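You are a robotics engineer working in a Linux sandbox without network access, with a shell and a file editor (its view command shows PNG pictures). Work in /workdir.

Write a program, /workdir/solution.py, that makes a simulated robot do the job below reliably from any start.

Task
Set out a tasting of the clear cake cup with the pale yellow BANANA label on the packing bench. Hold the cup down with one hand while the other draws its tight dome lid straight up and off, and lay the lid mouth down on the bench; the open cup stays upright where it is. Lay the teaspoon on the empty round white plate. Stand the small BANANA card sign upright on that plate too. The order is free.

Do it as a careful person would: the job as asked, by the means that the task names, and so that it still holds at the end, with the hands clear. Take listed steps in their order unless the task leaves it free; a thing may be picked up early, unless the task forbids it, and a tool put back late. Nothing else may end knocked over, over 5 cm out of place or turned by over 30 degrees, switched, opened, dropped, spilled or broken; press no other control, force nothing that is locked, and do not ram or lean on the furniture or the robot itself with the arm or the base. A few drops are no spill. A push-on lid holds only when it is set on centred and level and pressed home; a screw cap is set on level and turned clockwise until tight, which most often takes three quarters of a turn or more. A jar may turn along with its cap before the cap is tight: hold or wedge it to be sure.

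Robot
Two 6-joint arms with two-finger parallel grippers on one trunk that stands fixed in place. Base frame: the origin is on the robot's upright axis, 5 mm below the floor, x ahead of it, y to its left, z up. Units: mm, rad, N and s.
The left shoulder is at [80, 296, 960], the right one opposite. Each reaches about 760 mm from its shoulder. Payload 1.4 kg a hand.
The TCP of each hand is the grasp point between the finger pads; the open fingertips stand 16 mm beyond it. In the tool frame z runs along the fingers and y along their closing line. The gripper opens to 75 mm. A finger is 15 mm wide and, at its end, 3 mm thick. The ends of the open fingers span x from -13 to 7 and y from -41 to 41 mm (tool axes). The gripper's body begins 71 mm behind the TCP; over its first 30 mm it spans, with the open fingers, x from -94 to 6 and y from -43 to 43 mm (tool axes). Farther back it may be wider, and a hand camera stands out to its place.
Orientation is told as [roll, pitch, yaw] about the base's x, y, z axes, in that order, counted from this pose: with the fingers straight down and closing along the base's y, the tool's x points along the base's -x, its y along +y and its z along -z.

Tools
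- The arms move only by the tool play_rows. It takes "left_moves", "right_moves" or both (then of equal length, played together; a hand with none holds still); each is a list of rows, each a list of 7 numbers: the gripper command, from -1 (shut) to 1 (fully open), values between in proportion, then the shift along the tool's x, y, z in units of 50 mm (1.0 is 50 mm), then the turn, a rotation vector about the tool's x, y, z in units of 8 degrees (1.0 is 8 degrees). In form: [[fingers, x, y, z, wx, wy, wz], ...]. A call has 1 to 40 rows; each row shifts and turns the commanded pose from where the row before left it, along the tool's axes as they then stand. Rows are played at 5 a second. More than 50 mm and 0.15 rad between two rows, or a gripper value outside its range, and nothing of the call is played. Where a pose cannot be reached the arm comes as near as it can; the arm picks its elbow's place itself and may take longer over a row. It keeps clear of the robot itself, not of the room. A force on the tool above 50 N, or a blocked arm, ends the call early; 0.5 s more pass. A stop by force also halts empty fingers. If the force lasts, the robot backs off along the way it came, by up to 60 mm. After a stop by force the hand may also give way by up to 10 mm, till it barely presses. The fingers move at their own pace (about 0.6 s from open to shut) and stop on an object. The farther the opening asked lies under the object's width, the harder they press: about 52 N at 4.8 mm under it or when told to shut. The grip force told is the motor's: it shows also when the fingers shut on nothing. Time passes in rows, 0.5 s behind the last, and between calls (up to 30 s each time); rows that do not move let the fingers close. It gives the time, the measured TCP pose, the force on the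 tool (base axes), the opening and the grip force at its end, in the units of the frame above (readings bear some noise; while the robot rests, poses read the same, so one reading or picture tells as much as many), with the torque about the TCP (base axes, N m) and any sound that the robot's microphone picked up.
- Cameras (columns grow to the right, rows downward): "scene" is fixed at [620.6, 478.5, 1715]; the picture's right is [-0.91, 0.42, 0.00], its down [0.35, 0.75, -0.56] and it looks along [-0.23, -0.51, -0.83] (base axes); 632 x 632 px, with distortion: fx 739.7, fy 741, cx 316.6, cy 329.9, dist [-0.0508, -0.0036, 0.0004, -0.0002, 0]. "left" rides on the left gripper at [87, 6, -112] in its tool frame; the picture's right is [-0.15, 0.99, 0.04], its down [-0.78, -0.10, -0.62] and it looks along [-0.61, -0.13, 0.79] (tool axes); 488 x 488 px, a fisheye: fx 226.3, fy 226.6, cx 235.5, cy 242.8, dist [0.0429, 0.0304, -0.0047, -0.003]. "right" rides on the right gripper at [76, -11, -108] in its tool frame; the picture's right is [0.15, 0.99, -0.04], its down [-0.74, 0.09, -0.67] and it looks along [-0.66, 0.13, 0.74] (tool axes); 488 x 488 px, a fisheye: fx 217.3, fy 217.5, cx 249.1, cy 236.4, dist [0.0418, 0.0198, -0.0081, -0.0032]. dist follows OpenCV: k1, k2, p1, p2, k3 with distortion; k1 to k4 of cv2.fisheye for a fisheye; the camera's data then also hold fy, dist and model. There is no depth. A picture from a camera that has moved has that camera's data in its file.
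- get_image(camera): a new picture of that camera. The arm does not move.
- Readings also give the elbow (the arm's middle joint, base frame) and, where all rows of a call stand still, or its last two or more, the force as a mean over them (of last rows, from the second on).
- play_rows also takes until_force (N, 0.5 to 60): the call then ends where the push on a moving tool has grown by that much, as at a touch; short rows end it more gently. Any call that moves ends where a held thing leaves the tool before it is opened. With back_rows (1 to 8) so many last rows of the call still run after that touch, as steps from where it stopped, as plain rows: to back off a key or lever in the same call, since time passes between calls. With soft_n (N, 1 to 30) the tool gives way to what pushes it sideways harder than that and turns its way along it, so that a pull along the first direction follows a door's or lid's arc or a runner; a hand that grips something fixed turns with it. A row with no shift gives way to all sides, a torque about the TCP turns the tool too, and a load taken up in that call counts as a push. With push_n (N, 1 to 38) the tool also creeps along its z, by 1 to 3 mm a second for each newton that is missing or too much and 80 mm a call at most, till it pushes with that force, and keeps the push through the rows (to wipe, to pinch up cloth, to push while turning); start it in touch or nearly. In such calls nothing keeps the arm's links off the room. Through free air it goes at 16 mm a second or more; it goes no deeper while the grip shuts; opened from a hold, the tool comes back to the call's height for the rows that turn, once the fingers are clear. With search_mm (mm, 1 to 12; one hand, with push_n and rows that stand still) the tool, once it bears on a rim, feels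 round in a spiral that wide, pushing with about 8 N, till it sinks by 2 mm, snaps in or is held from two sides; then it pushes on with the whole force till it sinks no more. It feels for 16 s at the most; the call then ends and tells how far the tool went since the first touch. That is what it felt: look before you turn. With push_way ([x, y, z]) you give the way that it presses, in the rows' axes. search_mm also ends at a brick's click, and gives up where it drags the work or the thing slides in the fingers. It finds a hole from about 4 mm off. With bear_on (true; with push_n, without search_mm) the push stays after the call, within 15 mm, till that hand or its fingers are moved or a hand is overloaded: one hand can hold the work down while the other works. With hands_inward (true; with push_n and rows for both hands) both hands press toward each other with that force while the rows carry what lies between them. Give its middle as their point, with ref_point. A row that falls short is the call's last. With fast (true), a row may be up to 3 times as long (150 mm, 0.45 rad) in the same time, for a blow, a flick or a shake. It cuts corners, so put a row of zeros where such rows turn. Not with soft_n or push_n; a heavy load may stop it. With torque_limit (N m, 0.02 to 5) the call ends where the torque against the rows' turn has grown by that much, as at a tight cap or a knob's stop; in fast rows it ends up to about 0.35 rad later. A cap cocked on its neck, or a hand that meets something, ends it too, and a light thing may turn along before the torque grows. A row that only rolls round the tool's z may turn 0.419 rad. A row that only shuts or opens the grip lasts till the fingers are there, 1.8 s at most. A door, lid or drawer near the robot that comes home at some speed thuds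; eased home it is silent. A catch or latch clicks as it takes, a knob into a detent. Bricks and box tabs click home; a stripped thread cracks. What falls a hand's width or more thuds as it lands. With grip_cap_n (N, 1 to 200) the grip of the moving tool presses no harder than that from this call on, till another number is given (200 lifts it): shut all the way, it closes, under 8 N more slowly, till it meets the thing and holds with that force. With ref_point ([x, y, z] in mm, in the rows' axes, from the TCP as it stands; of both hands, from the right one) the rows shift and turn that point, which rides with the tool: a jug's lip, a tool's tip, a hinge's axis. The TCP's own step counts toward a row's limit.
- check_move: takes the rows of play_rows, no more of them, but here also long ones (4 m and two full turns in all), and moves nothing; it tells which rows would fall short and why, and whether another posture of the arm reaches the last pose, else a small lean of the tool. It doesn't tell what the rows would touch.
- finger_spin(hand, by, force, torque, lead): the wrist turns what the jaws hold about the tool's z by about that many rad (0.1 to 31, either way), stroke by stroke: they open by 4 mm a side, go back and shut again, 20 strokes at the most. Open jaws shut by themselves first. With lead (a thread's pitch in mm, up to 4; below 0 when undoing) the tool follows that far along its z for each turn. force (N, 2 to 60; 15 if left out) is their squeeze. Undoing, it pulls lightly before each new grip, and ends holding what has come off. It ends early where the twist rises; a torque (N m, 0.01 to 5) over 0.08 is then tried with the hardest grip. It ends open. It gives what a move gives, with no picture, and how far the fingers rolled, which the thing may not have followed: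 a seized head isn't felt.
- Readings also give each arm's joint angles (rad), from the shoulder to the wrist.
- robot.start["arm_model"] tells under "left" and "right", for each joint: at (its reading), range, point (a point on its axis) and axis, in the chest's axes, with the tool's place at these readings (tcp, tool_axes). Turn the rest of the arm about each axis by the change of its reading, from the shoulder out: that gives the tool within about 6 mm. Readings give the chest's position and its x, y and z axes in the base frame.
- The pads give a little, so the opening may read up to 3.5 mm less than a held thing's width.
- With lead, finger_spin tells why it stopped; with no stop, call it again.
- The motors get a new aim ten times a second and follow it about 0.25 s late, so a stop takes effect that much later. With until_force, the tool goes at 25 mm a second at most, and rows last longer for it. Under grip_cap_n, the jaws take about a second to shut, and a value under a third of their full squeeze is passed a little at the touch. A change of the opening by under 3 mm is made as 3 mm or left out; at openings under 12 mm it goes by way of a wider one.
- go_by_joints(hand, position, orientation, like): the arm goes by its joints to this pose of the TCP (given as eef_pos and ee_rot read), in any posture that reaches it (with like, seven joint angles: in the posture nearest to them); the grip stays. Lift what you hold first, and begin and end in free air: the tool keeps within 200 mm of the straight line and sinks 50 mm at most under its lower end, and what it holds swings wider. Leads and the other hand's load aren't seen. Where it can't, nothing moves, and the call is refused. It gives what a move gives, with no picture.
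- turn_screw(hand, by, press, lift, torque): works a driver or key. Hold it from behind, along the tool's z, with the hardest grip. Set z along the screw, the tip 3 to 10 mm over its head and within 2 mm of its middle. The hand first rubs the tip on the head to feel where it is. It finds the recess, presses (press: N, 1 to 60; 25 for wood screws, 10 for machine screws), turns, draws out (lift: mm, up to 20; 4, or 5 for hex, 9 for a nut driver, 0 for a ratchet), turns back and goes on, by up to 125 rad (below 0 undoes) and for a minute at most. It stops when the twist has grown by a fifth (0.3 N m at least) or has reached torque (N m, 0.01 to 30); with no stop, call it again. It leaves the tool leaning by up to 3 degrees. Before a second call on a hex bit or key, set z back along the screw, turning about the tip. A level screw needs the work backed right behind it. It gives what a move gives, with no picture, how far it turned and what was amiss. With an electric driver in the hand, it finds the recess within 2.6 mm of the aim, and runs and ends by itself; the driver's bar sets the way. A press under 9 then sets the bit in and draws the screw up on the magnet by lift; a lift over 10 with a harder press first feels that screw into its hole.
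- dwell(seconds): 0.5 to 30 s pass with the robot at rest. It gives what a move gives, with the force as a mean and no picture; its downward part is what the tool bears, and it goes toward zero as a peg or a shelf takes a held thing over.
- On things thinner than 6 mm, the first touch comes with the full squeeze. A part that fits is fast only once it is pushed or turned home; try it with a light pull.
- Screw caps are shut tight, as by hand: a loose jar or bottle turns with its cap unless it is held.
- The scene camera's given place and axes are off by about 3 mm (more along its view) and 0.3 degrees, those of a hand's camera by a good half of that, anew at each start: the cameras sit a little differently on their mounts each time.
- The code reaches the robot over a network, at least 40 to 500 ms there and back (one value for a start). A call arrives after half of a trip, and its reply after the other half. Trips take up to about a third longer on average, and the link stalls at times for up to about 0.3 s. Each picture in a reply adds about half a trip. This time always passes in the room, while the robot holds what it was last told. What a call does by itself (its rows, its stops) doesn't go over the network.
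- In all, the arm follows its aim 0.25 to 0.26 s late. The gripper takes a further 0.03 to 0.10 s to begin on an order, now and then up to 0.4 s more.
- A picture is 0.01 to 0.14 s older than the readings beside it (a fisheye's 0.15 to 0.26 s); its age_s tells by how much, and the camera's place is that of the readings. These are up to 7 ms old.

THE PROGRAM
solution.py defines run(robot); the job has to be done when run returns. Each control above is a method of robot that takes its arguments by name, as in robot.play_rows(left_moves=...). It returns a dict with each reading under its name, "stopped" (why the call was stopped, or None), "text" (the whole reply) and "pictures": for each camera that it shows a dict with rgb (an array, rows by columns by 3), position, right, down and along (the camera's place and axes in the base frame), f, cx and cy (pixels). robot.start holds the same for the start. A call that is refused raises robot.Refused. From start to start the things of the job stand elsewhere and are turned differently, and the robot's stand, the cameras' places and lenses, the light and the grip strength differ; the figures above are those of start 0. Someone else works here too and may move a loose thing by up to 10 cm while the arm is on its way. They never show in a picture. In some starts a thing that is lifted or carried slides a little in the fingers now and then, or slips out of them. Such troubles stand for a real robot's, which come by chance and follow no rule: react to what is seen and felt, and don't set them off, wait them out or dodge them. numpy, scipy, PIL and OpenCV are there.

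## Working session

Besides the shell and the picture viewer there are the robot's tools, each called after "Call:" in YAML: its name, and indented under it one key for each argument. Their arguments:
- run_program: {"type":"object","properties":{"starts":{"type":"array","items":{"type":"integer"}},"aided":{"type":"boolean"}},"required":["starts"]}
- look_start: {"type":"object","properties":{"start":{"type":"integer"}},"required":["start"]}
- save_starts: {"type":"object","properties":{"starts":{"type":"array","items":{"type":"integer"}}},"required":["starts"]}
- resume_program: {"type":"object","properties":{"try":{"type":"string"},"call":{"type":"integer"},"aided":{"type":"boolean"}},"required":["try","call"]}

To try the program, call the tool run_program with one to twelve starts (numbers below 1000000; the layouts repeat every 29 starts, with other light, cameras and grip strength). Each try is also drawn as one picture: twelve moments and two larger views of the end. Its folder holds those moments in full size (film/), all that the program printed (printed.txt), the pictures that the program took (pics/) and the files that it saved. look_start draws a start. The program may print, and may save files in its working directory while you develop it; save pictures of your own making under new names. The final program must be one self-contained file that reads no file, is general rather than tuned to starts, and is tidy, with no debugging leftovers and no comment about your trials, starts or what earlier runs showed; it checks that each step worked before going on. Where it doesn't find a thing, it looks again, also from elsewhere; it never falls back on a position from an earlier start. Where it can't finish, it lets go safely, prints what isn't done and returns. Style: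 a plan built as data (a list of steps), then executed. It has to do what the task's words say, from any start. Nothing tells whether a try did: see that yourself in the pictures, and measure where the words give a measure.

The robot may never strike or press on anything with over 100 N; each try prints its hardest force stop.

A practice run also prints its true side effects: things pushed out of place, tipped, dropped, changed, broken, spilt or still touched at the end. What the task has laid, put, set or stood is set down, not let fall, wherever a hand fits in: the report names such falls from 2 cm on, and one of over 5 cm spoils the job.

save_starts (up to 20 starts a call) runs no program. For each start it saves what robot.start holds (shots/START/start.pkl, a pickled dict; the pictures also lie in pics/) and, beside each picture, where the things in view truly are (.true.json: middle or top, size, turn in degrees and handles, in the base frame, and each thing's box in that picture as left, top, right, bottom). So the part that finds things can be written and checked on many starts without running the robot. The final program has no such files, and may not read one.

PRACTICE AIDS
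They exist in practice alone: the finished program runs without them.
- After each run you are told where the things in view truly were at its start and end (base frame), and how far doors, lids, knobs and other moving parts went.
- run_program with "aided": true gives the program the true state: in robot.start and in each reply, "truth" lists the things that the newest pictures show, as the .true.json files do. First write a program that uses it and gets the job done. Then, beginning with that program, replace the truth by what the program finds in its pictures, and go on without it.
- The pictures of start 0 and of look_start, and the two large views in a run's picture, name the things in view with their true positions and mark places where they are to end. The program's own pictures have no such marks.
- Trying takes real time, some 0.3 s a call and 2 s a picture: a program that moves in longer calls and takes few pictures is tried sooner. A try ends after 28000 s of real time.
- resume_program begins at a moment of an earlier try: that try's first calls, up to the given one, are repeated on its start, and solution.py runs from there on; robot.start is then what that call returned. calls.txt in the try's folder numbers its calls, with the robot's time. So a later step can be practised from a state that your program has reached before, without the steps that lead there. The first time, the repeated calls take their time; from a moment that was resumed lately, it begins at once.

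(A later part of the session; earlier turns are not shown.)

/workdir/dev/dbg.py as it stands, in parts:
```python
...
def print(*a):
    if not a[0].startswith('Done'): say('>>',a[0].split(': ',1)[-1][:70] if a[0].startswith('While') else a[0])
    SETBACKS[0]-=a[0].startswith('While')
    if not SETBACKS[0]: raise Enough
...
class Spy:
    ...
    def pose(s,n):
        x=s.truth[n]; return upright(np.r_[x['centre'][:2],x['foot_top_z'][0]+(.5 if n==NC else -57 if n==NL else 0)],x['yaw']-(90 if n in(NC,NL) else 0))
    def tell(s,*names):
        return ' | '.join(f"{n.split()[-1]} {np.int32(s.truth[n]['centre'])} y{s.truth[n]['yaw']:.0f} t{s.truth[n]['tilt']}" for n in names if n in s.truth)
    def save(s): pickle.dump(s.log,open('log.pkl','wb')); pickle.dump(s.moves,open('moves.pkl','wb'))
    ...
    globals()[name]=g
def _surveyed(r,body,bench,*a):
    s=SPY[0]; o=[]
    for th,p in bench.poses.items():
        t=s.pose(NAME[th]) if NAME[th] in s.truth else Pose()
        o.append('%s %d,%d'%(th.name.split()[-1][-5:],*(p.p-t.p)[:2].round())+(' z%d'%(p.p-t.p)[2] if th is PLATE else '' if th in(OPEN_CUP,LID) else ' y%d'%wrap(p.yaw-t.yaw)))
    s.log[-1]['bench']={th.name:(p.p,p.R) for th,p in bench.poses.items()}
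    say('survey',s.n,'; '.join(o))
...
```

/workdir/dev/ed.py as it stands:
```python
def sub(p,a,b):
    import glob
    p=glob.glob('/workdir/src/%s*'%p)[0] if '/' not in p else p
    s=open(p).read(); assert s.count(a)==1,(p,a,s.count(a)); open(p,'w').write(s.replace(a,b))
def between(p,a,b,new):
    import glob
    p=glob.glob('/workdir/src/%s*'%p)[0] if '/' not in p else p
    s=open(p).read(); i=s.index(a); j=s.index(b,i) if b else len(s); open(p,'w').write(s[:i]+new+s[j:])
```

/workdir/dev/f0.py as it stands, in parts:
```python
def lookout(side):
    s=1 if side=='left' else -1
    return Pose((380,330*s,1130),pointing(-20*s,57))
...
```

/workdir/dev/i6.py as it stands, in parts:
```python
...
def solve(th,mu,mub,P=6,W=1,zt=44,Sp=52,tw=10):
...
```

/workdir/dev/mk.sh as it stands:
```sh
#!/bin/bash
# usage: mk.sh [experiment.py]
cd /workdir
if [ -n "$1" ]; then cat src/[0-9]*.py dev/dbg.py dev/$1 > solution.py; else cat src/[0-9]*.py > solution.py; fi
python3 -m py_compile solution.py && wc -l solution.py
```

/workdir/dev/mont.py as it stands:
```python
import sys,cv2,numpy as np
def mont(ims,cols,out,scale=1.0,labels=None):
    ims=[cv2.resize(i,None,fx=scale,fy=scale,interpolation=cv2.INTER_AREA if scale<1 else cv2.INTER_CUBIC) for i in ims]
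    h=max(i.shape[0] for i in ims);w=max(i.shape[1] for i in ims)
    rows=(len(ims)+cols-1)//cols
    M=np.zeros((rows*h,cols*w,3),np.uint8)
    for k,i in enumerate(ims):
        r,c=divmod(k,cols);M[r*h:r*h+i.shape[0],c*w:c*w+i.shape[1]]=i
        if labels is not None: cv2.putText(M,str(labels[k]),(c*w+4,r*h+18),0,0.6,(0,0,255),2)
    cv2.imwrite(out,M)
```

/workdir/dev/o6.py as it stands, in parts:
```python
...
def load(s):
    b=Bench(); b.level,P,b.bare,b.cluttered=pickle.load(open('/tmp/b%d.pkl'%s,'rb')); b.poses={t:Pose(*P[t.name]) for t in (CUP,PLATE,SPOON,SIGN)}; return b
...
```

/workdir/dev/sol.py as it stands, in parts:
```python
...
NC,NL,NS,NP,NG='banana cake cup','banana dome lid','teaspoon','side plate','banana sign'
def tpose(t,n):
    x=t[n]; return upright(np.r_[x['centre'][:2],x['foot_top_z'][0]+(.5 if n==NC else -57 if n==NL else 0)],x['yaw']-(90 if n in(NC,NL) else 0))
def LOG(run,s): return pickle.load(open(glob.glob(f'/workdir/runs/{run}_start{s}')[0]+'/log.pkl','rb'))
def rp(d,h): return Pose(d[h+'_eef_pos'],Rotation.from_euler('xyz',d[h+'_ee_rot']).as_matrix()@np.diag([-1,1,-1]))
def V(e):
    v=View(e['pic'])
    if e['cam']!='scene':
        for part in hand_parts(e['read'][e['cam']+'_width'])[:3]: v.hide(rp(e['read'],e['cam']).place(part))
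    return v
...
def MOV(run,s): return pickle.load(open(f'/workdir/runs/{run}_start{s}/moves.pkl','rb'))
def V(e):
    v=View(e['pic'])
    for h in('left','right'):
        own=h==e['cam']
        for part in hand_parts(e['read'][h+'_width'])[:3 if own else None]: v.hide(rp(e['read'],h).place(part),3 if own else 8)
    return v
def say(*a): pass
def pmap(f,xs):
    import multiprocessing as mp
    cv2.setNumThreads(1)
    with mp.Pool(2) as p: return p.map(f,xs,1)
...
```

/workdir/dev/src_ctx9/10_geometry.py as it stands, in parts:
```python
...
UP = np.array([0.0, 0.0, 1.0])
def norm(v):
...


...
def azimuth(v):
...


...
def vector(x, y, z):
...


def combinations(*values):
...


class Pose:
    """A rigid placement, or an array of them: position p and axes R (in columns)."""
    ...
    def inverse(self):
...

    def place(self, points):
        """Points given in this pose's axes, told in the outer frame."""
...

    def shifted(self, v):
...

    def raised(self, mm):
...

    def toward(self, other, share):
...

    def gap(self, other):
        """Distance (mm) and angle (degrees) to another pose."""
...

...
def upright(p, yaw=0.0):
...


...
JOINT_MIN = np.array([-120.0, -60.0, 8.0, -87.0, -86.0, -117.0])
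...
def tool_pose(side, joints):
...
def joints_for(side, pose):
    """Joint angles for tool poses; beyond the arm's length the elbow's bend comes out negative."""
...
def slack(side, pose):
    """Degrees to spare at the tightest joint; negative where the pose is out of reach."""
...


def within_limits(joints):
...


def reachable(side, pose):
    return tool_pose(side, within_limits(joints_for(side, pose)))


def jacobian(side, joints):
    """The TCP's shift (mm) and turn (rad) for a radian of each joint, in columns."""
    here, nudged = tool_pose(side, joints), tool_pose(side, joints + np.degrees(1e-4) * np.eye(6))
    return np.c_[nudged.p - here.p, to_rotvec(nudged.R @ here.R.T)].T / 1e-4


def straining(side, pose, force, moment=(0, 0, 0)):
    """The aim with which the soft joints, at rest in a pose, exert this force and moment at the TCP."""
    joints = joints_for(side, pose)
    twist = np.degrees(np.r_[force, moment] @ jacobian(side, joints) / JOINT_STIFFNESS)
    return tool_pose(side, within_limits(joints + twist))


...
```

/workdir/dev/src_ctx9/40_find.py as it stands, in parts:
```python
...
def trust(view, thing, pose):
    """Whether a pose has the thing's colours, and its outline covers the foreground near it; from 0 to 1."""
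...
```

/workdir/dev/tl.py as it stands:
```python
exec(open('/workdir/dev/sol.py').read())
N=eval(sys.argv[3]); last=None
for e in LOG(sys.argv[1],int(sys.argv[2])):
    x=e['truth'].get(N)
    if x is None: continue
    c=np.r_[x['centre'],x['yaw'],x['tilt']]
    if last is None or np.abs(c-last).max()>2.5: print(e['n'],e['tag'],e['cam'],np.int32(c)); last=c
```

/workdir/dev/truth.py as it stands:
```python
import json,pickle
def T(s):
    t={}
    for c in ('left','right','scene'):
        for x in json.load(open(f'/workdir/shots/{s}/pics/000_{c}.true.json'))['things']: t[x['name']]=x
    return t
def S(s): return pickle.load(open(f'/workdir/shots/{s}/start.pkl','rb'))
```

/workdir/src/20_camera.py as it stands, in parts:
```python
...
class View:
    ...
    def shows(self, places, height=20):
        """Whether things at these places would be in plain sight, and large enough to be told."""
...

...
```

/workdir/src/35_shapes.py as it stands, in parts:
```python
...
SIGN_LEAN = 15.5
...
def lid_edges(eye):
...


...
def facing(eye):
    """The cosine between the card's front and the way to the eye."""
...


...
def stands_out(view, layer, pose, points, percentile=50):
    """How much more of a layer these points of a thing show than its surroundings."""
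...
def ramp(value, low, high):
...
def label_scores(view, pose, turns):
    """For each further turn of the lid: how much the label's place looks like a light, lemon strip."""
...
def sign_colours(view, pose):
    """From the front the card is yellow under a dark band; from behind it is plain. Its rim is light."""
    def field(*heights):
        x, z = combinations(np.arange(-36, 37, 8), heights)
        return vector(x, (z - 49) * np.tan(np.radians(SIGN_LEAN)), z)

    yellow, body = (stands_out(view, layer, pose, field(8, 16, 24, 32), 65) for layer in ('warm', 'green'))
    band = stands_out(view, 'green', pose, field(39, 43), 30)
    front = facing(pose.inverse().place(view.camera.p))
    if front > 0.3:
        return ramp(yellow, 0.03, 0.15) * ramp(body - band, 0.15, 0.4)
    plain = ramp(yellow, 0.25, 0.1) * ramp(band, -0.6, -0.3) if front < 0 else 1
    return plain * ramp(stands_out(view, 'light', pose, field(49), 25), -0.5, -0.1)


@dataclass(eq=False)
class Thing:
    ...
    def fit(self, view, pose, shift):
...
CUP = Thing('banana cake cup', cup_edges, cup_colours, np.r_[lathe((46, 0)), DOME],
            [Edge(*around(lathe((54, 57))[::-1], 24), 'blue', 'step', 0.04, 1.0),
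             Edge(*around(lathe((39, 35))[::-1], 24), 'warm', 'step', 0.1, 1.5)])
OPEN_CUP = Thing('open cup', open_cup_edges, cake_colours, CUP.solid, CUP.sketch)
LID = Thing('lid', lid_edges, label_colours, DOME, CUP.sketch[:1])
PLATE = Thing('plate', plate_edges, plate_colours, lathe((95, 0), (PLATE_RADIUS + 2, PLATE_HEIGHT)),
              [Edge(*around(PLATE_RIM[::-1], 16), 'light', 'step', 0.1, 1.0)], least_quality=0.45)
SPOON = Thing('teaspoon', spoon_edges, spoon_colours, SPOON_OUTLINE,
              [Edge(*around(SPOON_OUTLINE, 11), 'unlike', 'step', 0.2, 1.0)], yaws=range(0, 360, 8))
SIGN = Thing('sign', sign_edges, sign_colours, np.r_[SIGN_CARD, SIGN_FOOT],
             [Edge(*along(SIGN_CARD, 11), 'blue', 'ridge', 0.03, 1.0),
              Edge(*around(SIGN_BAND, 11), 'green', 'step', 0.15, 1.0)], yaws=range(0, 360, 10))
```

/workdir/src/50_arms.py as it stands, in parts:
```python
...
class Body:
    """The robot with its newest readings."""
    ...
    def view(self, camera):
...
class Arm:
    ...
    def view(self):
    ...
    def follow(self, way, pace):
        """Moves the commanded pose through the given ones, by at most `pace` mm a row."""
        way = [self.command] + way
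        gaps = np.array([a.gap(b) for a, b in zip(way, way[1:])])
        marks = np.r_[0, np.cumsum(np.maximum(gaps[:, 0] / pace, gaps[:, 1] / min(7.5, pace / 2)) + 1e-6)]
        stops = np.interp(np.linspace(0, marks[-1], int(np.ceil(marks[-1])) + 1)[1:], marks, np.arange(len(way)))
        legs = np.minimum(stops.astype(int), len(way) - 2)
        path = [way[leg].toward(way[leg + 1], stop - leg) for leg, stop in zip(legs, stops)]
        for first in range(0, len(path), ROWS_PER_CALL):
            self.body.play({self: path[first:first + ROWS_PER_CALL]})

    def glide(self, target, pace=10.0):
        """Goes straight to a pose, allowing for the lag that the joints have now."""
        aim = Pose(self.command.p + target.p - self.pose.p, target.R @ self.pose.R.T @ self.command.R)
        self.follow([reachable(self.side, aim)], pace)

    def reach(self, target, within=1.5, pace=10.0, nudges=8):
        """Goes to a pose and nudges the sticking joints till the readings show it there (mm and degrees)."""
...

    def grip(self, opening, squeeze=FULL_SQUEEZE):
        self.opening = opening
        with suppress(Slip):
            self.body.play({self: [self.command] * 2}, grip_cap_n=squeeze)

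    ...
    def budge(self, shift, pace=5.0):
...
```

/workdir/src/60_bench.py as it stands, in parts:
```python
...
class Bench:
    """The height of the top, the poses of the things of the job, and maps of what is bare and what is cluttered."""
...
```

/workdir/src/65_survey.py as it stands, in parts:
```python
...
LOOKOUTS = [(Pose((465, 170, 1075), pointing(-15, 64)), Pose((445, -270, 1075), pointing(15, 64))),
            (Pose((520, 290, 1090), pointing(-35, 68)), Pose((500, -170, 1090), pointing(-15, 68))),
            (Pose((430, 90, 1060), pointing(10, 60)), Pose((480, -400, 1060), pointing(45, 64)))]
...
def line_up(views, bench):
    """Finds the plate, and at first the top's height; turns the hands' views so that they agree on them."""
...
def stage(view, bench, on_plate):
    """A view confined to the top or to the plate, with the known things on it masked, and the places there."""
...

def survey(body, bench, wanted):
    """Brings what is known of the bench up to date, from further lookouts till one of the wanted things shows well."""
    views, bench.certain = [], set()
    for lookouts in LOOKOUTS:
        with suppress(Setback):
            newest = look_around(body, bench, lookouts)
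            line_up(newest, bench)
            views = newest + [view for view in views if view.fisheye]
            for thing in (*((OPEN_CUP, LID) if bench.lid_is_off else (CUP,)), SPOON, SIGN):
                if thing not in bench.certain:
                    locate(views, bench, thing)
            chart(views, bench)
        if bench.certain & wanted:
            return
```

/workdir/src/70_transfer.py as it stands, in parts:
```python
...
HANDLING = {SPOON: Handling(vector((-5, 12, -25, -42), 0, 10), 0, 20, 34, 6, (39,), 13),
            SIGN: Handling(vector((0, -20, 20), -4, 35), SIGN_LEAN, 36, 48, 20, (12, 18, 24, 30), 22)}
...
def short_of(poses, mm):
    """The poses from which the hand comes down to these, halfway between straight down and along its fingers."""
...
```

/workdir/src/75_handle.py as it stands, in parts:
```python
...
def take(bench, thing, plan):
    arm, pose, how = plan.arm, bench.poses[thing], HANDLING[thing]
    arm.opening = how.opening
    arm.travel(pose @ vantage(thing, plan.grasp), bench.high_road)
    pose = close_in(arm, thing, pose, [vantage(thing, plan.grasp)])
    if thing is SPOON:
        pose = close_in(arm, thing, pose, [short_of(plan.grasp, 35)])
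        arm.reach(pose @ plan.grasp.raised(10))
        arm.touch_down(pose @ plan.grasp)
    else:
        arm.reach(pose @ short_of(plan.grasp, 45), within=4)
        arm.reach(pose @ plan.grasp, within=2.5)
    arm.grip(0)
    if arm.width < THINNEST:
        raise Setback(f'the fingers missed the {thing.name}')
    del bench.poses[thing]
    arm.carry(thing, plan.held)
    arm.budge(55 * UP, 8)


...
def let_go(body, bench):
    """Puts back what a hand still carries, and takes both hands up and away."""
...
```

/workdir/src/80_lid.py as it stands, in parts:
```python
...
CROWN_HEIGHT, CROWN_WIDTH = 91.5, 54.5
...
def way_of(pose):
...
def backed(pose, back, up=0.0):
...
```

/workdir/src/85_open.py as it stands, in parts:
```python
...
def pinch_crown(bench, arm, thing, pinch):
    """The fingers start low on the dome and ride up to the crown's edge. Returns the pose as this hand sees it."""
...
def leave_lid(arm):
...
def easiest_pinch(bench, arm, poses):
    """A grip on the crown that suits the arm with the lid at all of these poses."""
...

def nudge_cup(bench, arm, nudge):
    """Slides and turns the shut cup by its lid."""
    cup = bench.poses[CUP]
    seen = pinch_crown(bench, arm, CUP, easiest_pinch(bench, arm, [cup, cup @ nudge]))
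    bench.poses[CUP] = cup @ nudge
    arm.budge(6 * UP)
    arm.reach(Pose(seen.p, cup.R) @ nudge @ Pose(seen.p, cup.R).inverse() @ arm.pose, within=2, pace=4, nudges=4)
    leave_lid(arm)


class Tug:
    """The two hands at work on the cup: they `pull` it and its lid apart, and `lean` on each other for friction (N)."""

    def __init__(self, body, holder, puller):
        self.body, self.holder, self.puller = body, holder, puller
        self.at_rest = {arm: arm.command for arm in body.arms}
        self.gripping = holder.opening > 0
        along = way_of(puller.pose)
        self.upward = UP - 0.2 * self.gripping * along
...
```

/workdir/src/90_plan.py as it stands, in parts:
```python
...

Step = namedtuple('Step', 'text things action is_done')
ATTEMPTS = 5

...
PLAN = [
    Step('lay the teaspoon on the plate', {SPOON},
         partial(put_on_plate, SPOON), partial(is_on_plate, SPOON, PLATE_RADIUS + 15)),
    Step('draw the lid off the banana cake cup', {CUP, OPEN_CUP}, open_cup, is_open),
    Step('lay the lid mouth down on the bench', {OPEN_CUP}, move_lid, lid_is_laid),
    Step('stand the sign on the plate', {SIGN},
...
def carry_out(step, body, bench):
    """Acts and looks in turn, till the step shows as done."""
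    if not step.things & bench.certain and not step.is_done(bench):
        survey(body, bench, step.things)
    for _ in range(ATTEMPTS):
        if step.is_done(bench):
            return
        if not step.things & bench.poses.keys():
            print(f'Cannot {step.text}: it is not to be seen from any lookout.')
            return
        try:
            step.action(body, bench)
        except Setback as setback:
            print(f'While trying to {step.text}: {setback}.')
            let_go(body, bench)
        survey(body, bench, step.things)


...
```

View /workdir/dev/z.png

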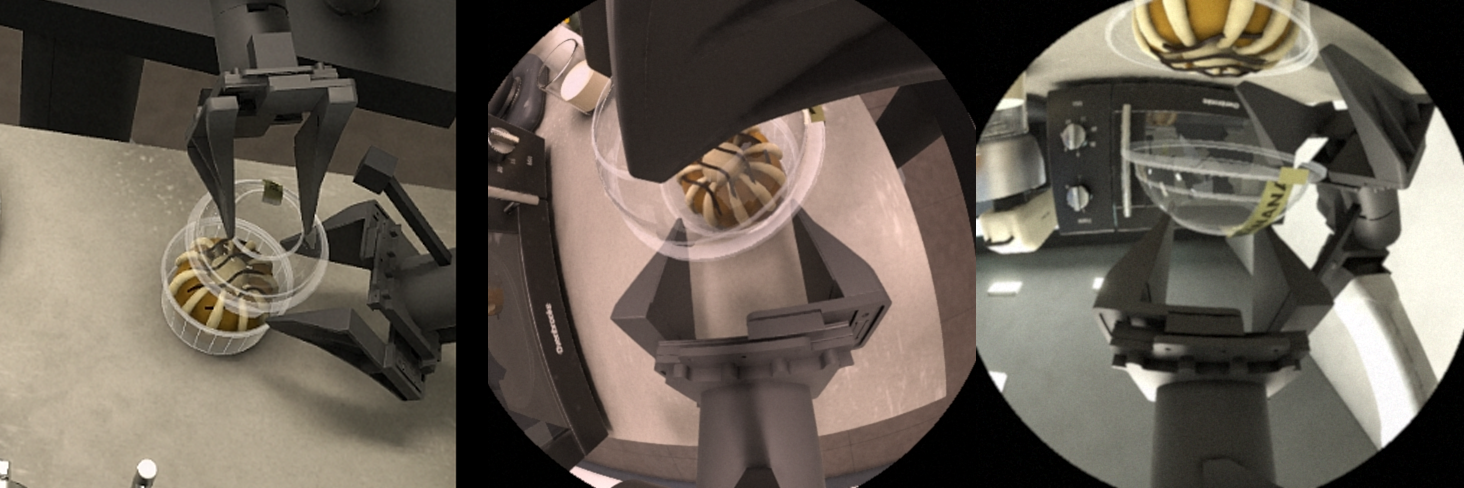

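```bash
cd /workdir && cat > /tmp/e.py <<'E'
exec(open('/workdir/dev/ed.py').read())
sub('10','''def reachable(side, pose):
    return tool_pose(side, within_limits(joints_for(side, pose)))


''','')
sub('10','def straining(','''def reachable(side, pose):
    """A pose within the joints' limits that keeps to this one's place rather than to its axes."""
    if slack(side, pose) >= 0:
        return pose
    joints = within_limits(joints_for(side, pose))
    for _ in range(4):
        slopes = np.radians(jacobian(side, joints)[:3]) * (1, 1, joints[2] > JOINT_MIN[2], 0, 0, 0)
        miss = pose.p - tool_pose(side, joints).p
        joints = within_limits(joints + np.linalg.solve(slopes.T @ slopes + 0.25 * np.eye(6), slopes.T @ miss))
    return tool_pose(side, joints)


def straining(''')
sub('50',"        way = [self.command] + way\n","        way = [self.command] + [reachable(self.side, pose) for pose in way]\n")
sub('50',"self.follow([reachable(self.side, aim)], pace)","self.follow([aim], pace)")
E
python3 /tmp/e.py; cat > /tmp/g.py <<'E'
exec(open('/workdir/dev/sol.py').read())
M={n:r for n,k,r in MOV('053',133)}; print([v for k,v in M[151].items() if 'reach' in k])
P=rp(M[148],'left'); print(joints_for('left',P))
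for q in (backed(P,10),backed(P,45,15),backed(P,80,70)):
    r=reachable('left',q); print(joints_for('left',q),joints_for('left',r),np.array(r.gap(q)),r.place((0,0,16))-P.place((0,0,16)))
a,b=reachable('left',backed(P,45,15)),reachable('left',backed(P,80,70)); print([slack('left',a.toward(b,s)).round(2) for s in np.linspace(0,1,6)])
M={n:r for n,k,r in MOV('045',102)}
for n in (36,178):
    P=rp(M[n],'left'); q=short_of(P,55).raised(20); r=reachable('left',q); print(joints_for('left',P),joints_for('left',q),joints_for('left',r),np.array(r.gap(q)),[slack('left',P.toward(r,s)).round(1) for s in np.linspace(0,1,6)])
E
python3 /tmp/g.py | sed 's/np.float64//g'; cat > dev/p4.py <<'E'

def run(robot):
    spy=Spy(robot); body=Body(spy); arm=body.left
    def t(s): arm.view(); say(s,np.int32(arm.pose.p),azimuth(way_of(arm.pose)).round(1),arm.width,spy.tell(NC))
    t('0'); arm.grip(CROWN_WIDTH-5,3); t('grip'); arm.budge(-8*UP); arm.grip(CROWN_WIDTH-8); t('shut'); arm.budge(6*UP); t('up')
    arm.budge(np.array([-16,-16,-1]),4); t('slide'); arm.budge(np.array([-3,-5,0]),4); t('more'); arm.grip(75); t('open')
    arm.follow([arm.command.raised(30)],10); t('raised'); arm.follow([backed(arm.command,40,45)],10); t('away'); spy.save()
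E
bash dev/mk.sh p4.py
```

```text
['row 1 (row 1: joint 4 at its end (1 is at the shoulder); short by 5.0 mm and 0.0 rad)']
[ 13.8  47.5  46.8  82.4 -39.8 -70.7]
[ 15.1  48.6  45.   84.2 -39.6 -69.1] [ 15.1  48.6  45.   84.2 -39.6 -69.1] [0. 0.] [-0.3 10.   0. ]
[ 19.3  53.2  33.3  94.5 -38.6 -63.8] [ 19.3  48.4  41.1  87.  -38.6 -63.8] [0.  4.6] [-0.3 45.3 14.8]
[ 23.3  64.6 -13.7 119.4 -37.5 -58.9] [ 20.9  56.7   8.   87.  -37.5 -58.9] [69.3 32.4] [72.3 89.7 79.6]
[(0.0), (0.58), (1.15), (1.59), (1.63), (0.0)]
[-16.6  49.5  24.7  58.9  21.9 -24.7] [-17.9  54.  -14.6  79.5  22.6 -25.9] [-18.   49.3   8.   75.5  22.6 -25.9] [14.5  0.7] [(16.7), (15.4), (13.4), (10.7), (6.8), (-0.0)]
[ 26.6  33.2  52.3  81.2 -44.7 -87. ] [ 29.4  41.7  21.3 106.5 -44.6 -83. ] [ 29.4  29.4  41.7  87.  -44.6 -83. ] [ 0.  11.3] [(5.8), (4.9), (3.8), (2.7), (1.4), (0.0)]
1680 solution.py
```

Call:
resume_program:
  try: "053_start130"
  call: 76
  aided: true

```text
start 130: the program ran to its end; ended at 159 s after 18 calls; force stops 0; side effects: none; picture: runs/055_start130/film.png
truly, at the start (base frame, mm): banana cake cup middle [626.0, 349.0, 931.0], turned -108.0 degrees; teaspoon middle [573.0, 223.0, 910.0], turned -176.0 degrees; side plate middle [591.0, 19.0, 913.0], turned 95.0 degrees; banana sign middle [554.0, -268.0, 928.0], turned -118.0 degrees; right bench cupboard door middle [492.0, -317.0, 513.0], turned to 0.0 degrees (shut 0.0, open 108.0); spare silk sunflower middle [812.0, -222.0, 954.0], turned 89.0 degrees; bud pot middle [809.0, -222.0, 929.0], turned 90.0 degrees; small banana cake middle [626.0, 349.0, 937.0], turned -80.0 degrees; carrot cake cup middle [774.0, -501.0, 931.0], turned -39.0 degrees; banana dome lid middle [626.0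, 349.0, 978.0], turned -108.0 degrees; small carrot cake middle [774.0, -501.0, 937.0], turned -112.0 degrees; carrot dome lid middle [774.0, -501.0, 978.0], turned -39.0 degrees
truly, at the end (base frame, mm): banana cake cup middle [615.0, 328.0, 931.0], turned -109.0 degrees; teaspoon middle [599.0, 48.0, 918.0], turned 172.0 degrees; side plate middle [591.0, 19.0, 913.0], turned 95.0 degrees; banana sign middle [554.0, -268.0, 928.0], turned -118.0 degrees; banana dome lid middle [615.0, 328.0, 978.0], turned -109.0 degrees; small banana cake middle [615.0, 327.0, 937.0], turned -86.0 degrees; glass of glaze middle [777.0, 141.0, 945.0], turned 128.0 degrees; microwave door middle [897.0, 368.0, 1044.0], turned to 0.0 degrees (shut 0.0, open 100.0); microwave power dial middle [868.0, 139.0, 1097.0], turned to 180.0 degrees (shut 0.0, open 180.0); microwave timer dial middle [868.0, 139.0, 1000.0], turned to 0.0 degrees (shut 0.0, open 300.0)
truly, parts that move: right bench cupboard door turns from 0 (shut) to 108 (open) degrees: 0 at the start, 0 to 0 on the way, 0 at the end; microwave power dial turns from 0 (shut) to 180 (open) degrees: 180 at the start, 180 to 180 on the way, 180 at the end; microwave timer dial turns from 0 (shut) to 300 (open) degrees: 0 at the start, 0 to 0 on the way, 0 at the end; microwave door turns from 0 (shut) to 100 (open) degrees: 0 at the start, 0 to 0 on the way, 0 at the end; left bench cupboard door turns from 0 (shut) to 108 (open) degrees: 0 at the start, 0 to 0 on the way, 0 at the end
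```

```bash
cd /workdir && cat $(ls -d runs/* | tail -1)/dbg.txt | cut -c1-220
```

```text
0 [625 349 985] -35.6 74.8 cup [626 349 931] y-108 t0
grip [625 349 985] -35.9 72.0 cup [625 348 931] y-108 t0
shut [630 347 994] -36.0 54.4 cup [632 348 932] y-107 t1
up [630 347 994] -36.0 54.4 cup [632 348 932] y-107 t1
slide [617 337 994] -35.2 54.4 cup [619 339 932] y-107 t2
more [614 332 995] -35.1 54.4 cup [617 334 932] y-106 t2
open [610 329 988] -35.8 75.0 cup [618 329 931] y-111 t0
raised [606 328 998] -36.6 75.0 cup [615 328 931] y-109 t0
away [ 575  351 1044] -36.3 75.0 cup [615 328 931] y-109 t0
```

```bash
cd /workdir && cat > dev/p4.py <<'E'

def run(robot):
    spy=Spy(robot); body=Body(spy); arm=body.left
    def t(s): arm.view(); say(s,np.int32(arm.pose.p),azimuth(way_of(arm.pose)).round(1),arm.width,spy.tell(NC))
    t('0'); c=arm.command
    for p in (c.raised(10),c.raised(20),c.raised(30),backed(c,13,45),backed(c,26,60),backed(c,40,75)): arm.follow([p],10); t('')
    spy.save()
E
bash dev/mk.sh p4.py
```

```text
1680 solution.py
```

Call:
resume_program:
  try: "053_start130"
  call: 83
  aided: true

```text
start 130: the program ran to its end; ended at 163 s after 13 calls; force stops 0; side effects: none; picture: runs/056_start130/film.png
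truly, at the start (base frame, mm): banana cake cup middle [626.0, 349.0, 931.0], turned -108.0 degrees; teaspoon middle [573.0, 223.0, 910.0], turned -176.0 degrees; side plate middle [591.0, 19.0, 913.0], turned 95.0 degrees; banana sign middle [554.0, -268.0, 928.0], turned -118.0 degrees; right bench cupboard door middle [492.0, -317.0, 513.0], turned to 0.0 degrees (shut 0.0, open 108.0); spare silk sunflower middle [812.0, -222.0, 954.0], turned 89.0 degrees; bud pot middle [809.0, -222.0, 929.0], turned 90.0 degrees; small banana cake middle [626.0, 349.0, 937.0], turned -80.0 degrees; carrot cake cup middle [774.0, -501.0, 931.0], turned -39.0 degrees; banana dome lid middle [626.0, 349.0, 978.0], turned -108.0 degrees; small carrot cake middle [774.0, -501.0, 937.0], turned -112.0 degrees; carrot dome lid middle [774.0, -501.0, 978.0], turned -39.0 degrees
truly, at the end (base frame, mm): banana cake cup middle [597.0, 321.0, 931.0], turned -110.0 degrees; teaspoon middle [599.0, 48.0, 918.0], turned 172.0 degrees; side plate middle [591.0, 19.0, 913.0], turned 95.0 degrees; banana sign middle [554.0, -268.0, 928.0], turned -118.0 degrees; banana dome lid middle [597.0, 321.0, 978.0], turned -110.0 degrees; small banana cake middle [596.0, 320.0, 937.0], turned -83.0 degrees; glass of glaze middle [777.0, 141.0, 945.0], turned 128.0 degrees; microwave door middle [897.0, 368.0, 1044.0], turned to 0.0 degrees (shut 0.0, open 100.0); microwave power dial middle [868.0, 139.0, 1097.0], turned to 180.0 degrees (shut 0.0, open 180.0); microwave timer dial middle [868.0, 139.0, 1000.0], turned to 0.0 degrees (shut 0.0, open 300.0)
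truly, parts that move: right bench cupboard door turns from 0 (shut) to 108 (open) degrees: 0 at the start, 0 to 0 on the way, 0 at the end; microwave door turns from 0 (shut) to 100 (open) degrees: 0 at the start, 0 to 0 on the way, 0 at the end; microwave timer dial turns from 0 (shut) to 300 (open) degrees: 0 at the start, 0 to 0 on the way, 0 at the end; microwave power dial turns from 0 (shut) to 180 (open) degrees: 180 at the start, 180 to 180 on the way, 180 at the end
```

```bash
cd /workdir && cat $(ls -d runs/* | tail -1)/dbg.txt | cut -c1-220
```

```text
0 [613 331 993] -32.6 75.0 cup [609 323 931] y-105 t0
 [611 330 994] -32.9 75.0 cup [607 322 931] y-106 t0
 [607 329 993] -33.6 75.0 cup [602 320 931] y-107 t0
 [606 329 998] -34.0 75.0 cup [599 316 934] y-107 t4
 [ 598  334 1013] -34.1 75.0 cup [597 321 931] y-110 t0
 [ 590  341 1030] -34.1 75.0 cup [597 321 931] y-110 t0
 [ 578  349 1045] -34.1 75.0 cup [597 321 931] y-110 t0
```

```bash
cd /workdir && cat > /tmp/e.py <<'E'
exec(open('/workdir/dev/ed.py').read())
sub('50','    def grip(self','''    def ease_off(self):
        """Raises the aim till the hand no longer bears down on what it holds."""
        height = self.pose.p[2]
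        for _ in range(8):
            if self.pose.p[2] < height + 1.5:
                self.budge(4 * UP)

    def grip(self''')
between('85','def nudge_cup','class Tug','''def nudge_cup(bench, arm, nudge):
    """Slides and turns the shut cup by its lid."""
    cup = bench.poses[CUP]
    pinch = easiest_pinch(bench, arm, [cup, cup @ nudge])
    seen = pinch_crown(bench, arm, CUP, pinch)
    arm.ease_off()
    start = arm.pose.shifted(((seen @ pinch).p - arm.pose.p) * (1, 1, 0))
    pivot, bench.poses[CUP] = Pose(seen.p, cup.R), cup @ nudge
    arm.reach(pivot @ nudge @ pivot.inverse() @ start, within=2.5, pace=4, nudges=4)
    leave_lid(arm)


''')
E
python3 /tmp/e.py; cat > dev/m4.py <<'E'
import os; os.environ['OMP_NUM_THREADS']=os.environ['OPENBLAS_NUM_THREADS']='1'
exec(open('/workdir/dev/sol.py').read())
def field(*h):
    x,z=combinations(np.arange(-36,37,8),h); return vector(x,(z-49)*np.tan(np.radians(SIGN_LEAN)),z)
def one(d):
    L=pickle.load(open(d+'/log.pkl','rb')); es=L[:3]; views=[V(e) for e in es]; t=es[2]['truth']; out=[]
    bench=Bench(); line_up(views,bench); T=tpose(t,NG); T=upright((*(T.p-tpose(t,NP).p+bench.poses[PLATE].p)[:2],bench.level),T.yaw)
    for v in views:
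        s=stage(v,bench,False)[0]; o=[]
        if not s.shows(T.place(SIGN.solid.mean(0)),0): continue
        for y in(0,180):
            r=SIGN.fit(s,T@upright((0,0,0),y),7); P=r.pose; th=copy(SIGN); th.colours=lambda *a:1
            foot=vector(*combinations(np.arange(-36,37,8),(-8,-2,4,10)),3)
            o.append((r.quality,trust(s,th,P),facing(P.inverse().place(s.camera.p)),stands_out(s,'warm',P,field(8,16,24,32),65),stands_out(s,'green',P,field(8,16,24,32),65),stands_out(s,'green',P,field(39,43),30),
              stands_out(s,'green',P,field(*range(8,47,3)),8),stands_out(s,'busy',P,field(14,20,26,32),50),stands_out(s,'green',P,foot,15),stands_out(s,'lemon',P,field(8,16,24,32),65)))
        out.append(o)
    return d[-3:],np.array(out)
D=dict(pmap(one,sorted(glob.glob('/workdir/runs/04[56]_start1*')+glob.glob('/workdir/runs/05[123]_start1*'))))
pickle.dump(D,open('/workdir/dev/m4.pkl','wb'))
A=np.concatenate([a for a in D.values() if len(a)])
np.set_printoptions(precision=2)
print('q cover f yellow body band dark busy foot lemon')
for k,name in enumerate(('true','flip')):
    for lo,hi in((.3,1),(0,.3),(-1,0)):
        m=(A[:,k,2]>lo)&(A[:,k,2]<=hi); print(name,lo,m.sum()); print(np.percentile(A[m,k],(5,50,95),axis=0))
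E
python3 dev/m4.py
```

```text
q cover f yellow body band dark busy foot lemon
true 0.3 35
[[ 0.39  0.83  0.33  0.1  -0.36 -1.08 -0.93  0.19 -0.6   0.03]
 [ 0.55  0.97  0.64  0.18 -0.15 -0.83 -0.61  0.55 -0.34  0.1 ]
 [ 0.64  1.    0.84  0.24  0.32 -0.38 -0.24  0.87  0.17  0.16]]
true 0 11
[[ 0.49  0.42  0.02 -0.05 -0.26 -0.49 -0.51  0.19 -0.34  0.01]
 [ 0.51  0.92  0.21  0.11  0.06 -0.17 -0.14  0.29 -0.3   0.05]
 [ 0.61  1.    0.29  0.17  0.18  0.18 -0.09  0.53 -0.21  0.13]]
true -1 33
[[ 0.38  0.58 -0.55 -0.1  -0.4  -0.33 -0.69  0.05 -0.44 -0.  ]
 [ 0.54  0.95 -0.34 -0.03 -0.24 -0.08 -0.46  0.16 -0.3   0.03]
 [ 0.68  1.   -0.03  0.03  0.22  0.29 -0.02  0.81 -0.24  0.06]]
flip 0.3 33
[[ 0.25  0.6   0.37 -0.07 -0.39 -0.41 -0.65  0.01 -0.63  0.02]
 [ 0.36  0.97  0.71 -0.04 -0.21 -0.26 -0.39  0.04 -0.33  0.04]
 [ 0.46  1.    0.87  0.   -0.09  0.05 -0.24  0.09 -0.24  0.06]]
flip 0 14
[[ 0.34  0.53  0.02 -0.12 -0.31 -0.26 -0.42  0.01 -0.42 -0.01]
 [ 0.41  0.94  0.14 -0.06 -0.13  0.1  -0.23  0.21 -0.32  0.03]
 [ 0.49  1.    0.26 -0.03  0.3   0.34 -0.1   0.76 -0.21  0.05]]
flip -1 32
[[ 0.23  0.82 -0.52 -0.04 -0.42 -0.6  -1.14  0.45 -0.63 -0.09]
 [ 0.38  0.96 -0.27  0.1  -0.13 -0.16 -0.82  0.93 -0.3   0.02]
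 [ 0.51  1.   -0.04  0.18  0.13  0.23 -0.16  0.98  0.03  0.12]]
```

```bash
cd /workdir && cat > /tmp/g.py <<'E'
import pickle,numpy as np
D=pickle.load(open('/workdir/dev/m4.pkl','rb'))
r=lambda v,a,b:np.clip((v-a)/(b-a),0,1)
def old(q,c,f,y,body,band,dark,busy,foot,lemon): return np.where(f>.3,r(y,.03,.15)*r(body-band,.15,.4),np.where(f<0,r(y,.25,.1)*r(band,-.6,-.3),1))
def n1(q,c,f,y,body,band,dark,busy,foot,lemon): return np.where(f>.3,r(y,.02,.1)*r(body-band,.15,.4),np.where(f<0,r(y,.18,.04)*r(band,-.6,-.3),1))
def n2(q,c,f,y,body,band,dark,busy,foot,lemon): return np.where(f>.3,r(y,.02,.1)*r(body-band,.15,.4),np.where(f<0,r(y,.18,.04)*r(band,-.6,-.3)*r(busy,1.4,.6),1))
for F in(old,n1,n2):
    o=[]
    for k,A in D.items():
        if not len(A): continue
        S=np.maximum(A[...,0]*A[...,1]*F(*np.moveaxis(A,-1,0))-.08,0).sum(0); o.append((round(float(S[0]-S[1]),2),k))
    print(sorted(o)[:9])
E
python3 /tmp/g.py
```

```text
[(-0.12, '140'), (-0.11, '126'), (0.02, '128'), (0.05, '106'), (0.08, '130'), (0.25, '132'), (0.27, '121'), (0.28, '134'), (0.29, '104')]
[(0.02, '128'), (0.09, '140'), (0.19, '106'), (0.28, '134'), (0.29, '104'), (0.37, '121'), (0.39, '126'), (0.41, '115'), (0.43, '132')]
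[(0.06, '128'), (0.2, '140'), (0.28, '134'), (0.29, '104'), (0.37, '121'), (0.38, '106'), (0.44, '112'), (0.46, '120'), (0.46, '127')]
```

```bash
cd /workdir && cat > /tmp/e.py <<'E'
exec(open('/workdir/dev/ed.py').read())
between('35',"    yellow, body = (","@dataclass",'''    text = field(8, 16, 24, 32)
    yellow, body = stands_out(view, 'warm', pose, text, 65), stands_out(view, 'green', pose, text, 65)
    band, rim = stands_out(view, 'green', pose, field(39, 43), 30), stands_out(view, 'light', pose, field(49), 25)
    front = facing(pose.inverse().place(view.camera.p))
    if front > 0.3:
        return ramp(yellow, 0.02, 0.1) * ramp(body - band, 0.15, 0.4)
    plain = ramp(yellow, 0.18, 0.04) * ramp(band, -0.6, -0.3) * ramp(stands_out(view, 'busy', pose, text), 1.4, 0.6)
    return ramp(rim, -0.5, -0.1) * (plain if front < 0 else 1)


''')
sub('75',"arm, pose, how = plan.arm, bench.poses[thing], HANDLING[thing]\n    arm.opening = how.opening","arm, pose = plan.arm, bench.poses.pop(thing)\n    arm.opening = HANDLING[thing].opening")
sub('75',"    del bench.poses[thing]\n","")
sub('65',"def survey(body, bench, wanted):","def survey(body, bench, wanted, first=0):")
sub('65',"for lookouts in LOOKOUTS:","for lookouts in LOOKOUTS[first:] + LOOKOUTS[:first]:")
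between('90','    for _ in range(ATTEMPTS)','def run','''    for attempt in range(ATTEMPTS):
        if step.is_done(bench):
            return
        if not step.things & bench.poses.keys():
            print(f'Cannot {step.text}: it is not to be seen from any lookout.')
            return
        try:
            step.action(body, bench)
            survey(body, bench, step.things)
        except Setback as setback:
            print(f'While trying to {step.text}: {setback}.')
            let_go(body, bench)
            survey(body, bench, step.things, first=attempt % len(LOOKOUTS))


''')
sub('/workdir/dev/dbg.py','def _surveyed(r,body,bench,*a):','def _surveyed(r,body,bench,*a,**k):')
E
python3 /tmp/e.py; cat > /tmp/g.py <<'E'
exec(open('/workdir/dev/sol.py').read())
def f(e,exp):
    v=V(e); c=OPEN_CUP.fit(v,Pose(*exp),6); c=OPEN_CUP.fit(v,c.pose,6); l=LID.fit(v,c.pose,6)
    cr=fit(v,lambda eye:lid_edges(eye)[:1],l.pose,1,.5,.1)
    return '%.2f/%.2f/%.2f/%d'%(l.quality,cr.quality,label_scores(v,l.pose,np.arange(0,360,4)).max(),norm(l.pose.p-c.pose.p))
for run,s in(('052',23),('053',133)):
    print('false',[f(e,e['tracks'][0][1]) for e in LOG(run,s) if e.get('tracks') and e['tracks'][0][0]=='lid'][::4])
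o=[]
for s in(126,127,128,129,130,131,133,134,136,137):
    o+=[f(e,e['tracks'][0][2]) for e in LOG('053',s) if e.get('tracks') and e['tracks'][0][0]==CUP.name and rp(e['read'],e['cam']).R[2,0]<-.7][:1]
print(o)
E
python3 /tmp/g.py
```

```text
false ['0.36/0.17/0.77/6', '0.37/0.20/0.76/6', '0.37/0.13/0.65/6', '0.38/0.17/0.79/6']
false ['0.33/0.27/1.00/6', '0.33/0.22/0.85/5', '0.33/0.17/1.01/5', '0.28/0.30/0.87/6']
['0.45/0.29/0.92/1', '0.36/0.25/0.87/2', '0.45/0.31/1.29/2', '0.32/0.26/0.77/2', '0.40/0.45/0.85/3', '0.36/0.50/1.11/3', '0.30/0.37/1.08/7', '0.34/0.27/0.82/3', '0.35/0.27/0.94/2', '0.54/0.65/0.91/3']
```

```bash
cd /workdir && python3 dev/tl.py 053 133 NC | tail -3; cat > /tmp/e.py <<'E'
exec(open('/workdir/dev/ed.py').read())
sub('90',"'text things action is_done')\nATTEMPTS = 5","'text things attempts action is_done')")
sub('90',"range(ATTEMPTS)","range(step.attempts)")
sub('90',"{SPOON},\n","{SPOON}, 6,\n"); sub('90',"{SIGN},\n","{SIGN}, 6,\n"); sub('90',"{CUP, OPEN_CUP},","{CUP, OPEN_CUP}, 4,"); sub('90'," {OPEN_CUP},"," {OPEN_CUP}, 2,")
E
python3 /tmp/e.py; bash dev/mk.sh none.py
```

```text
186 approach left [494 214 931 -86   0]
315 approach left [491 211 931 -86   0]
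330 approach left [467 209 931 -91   0]
1683 solution.py
```

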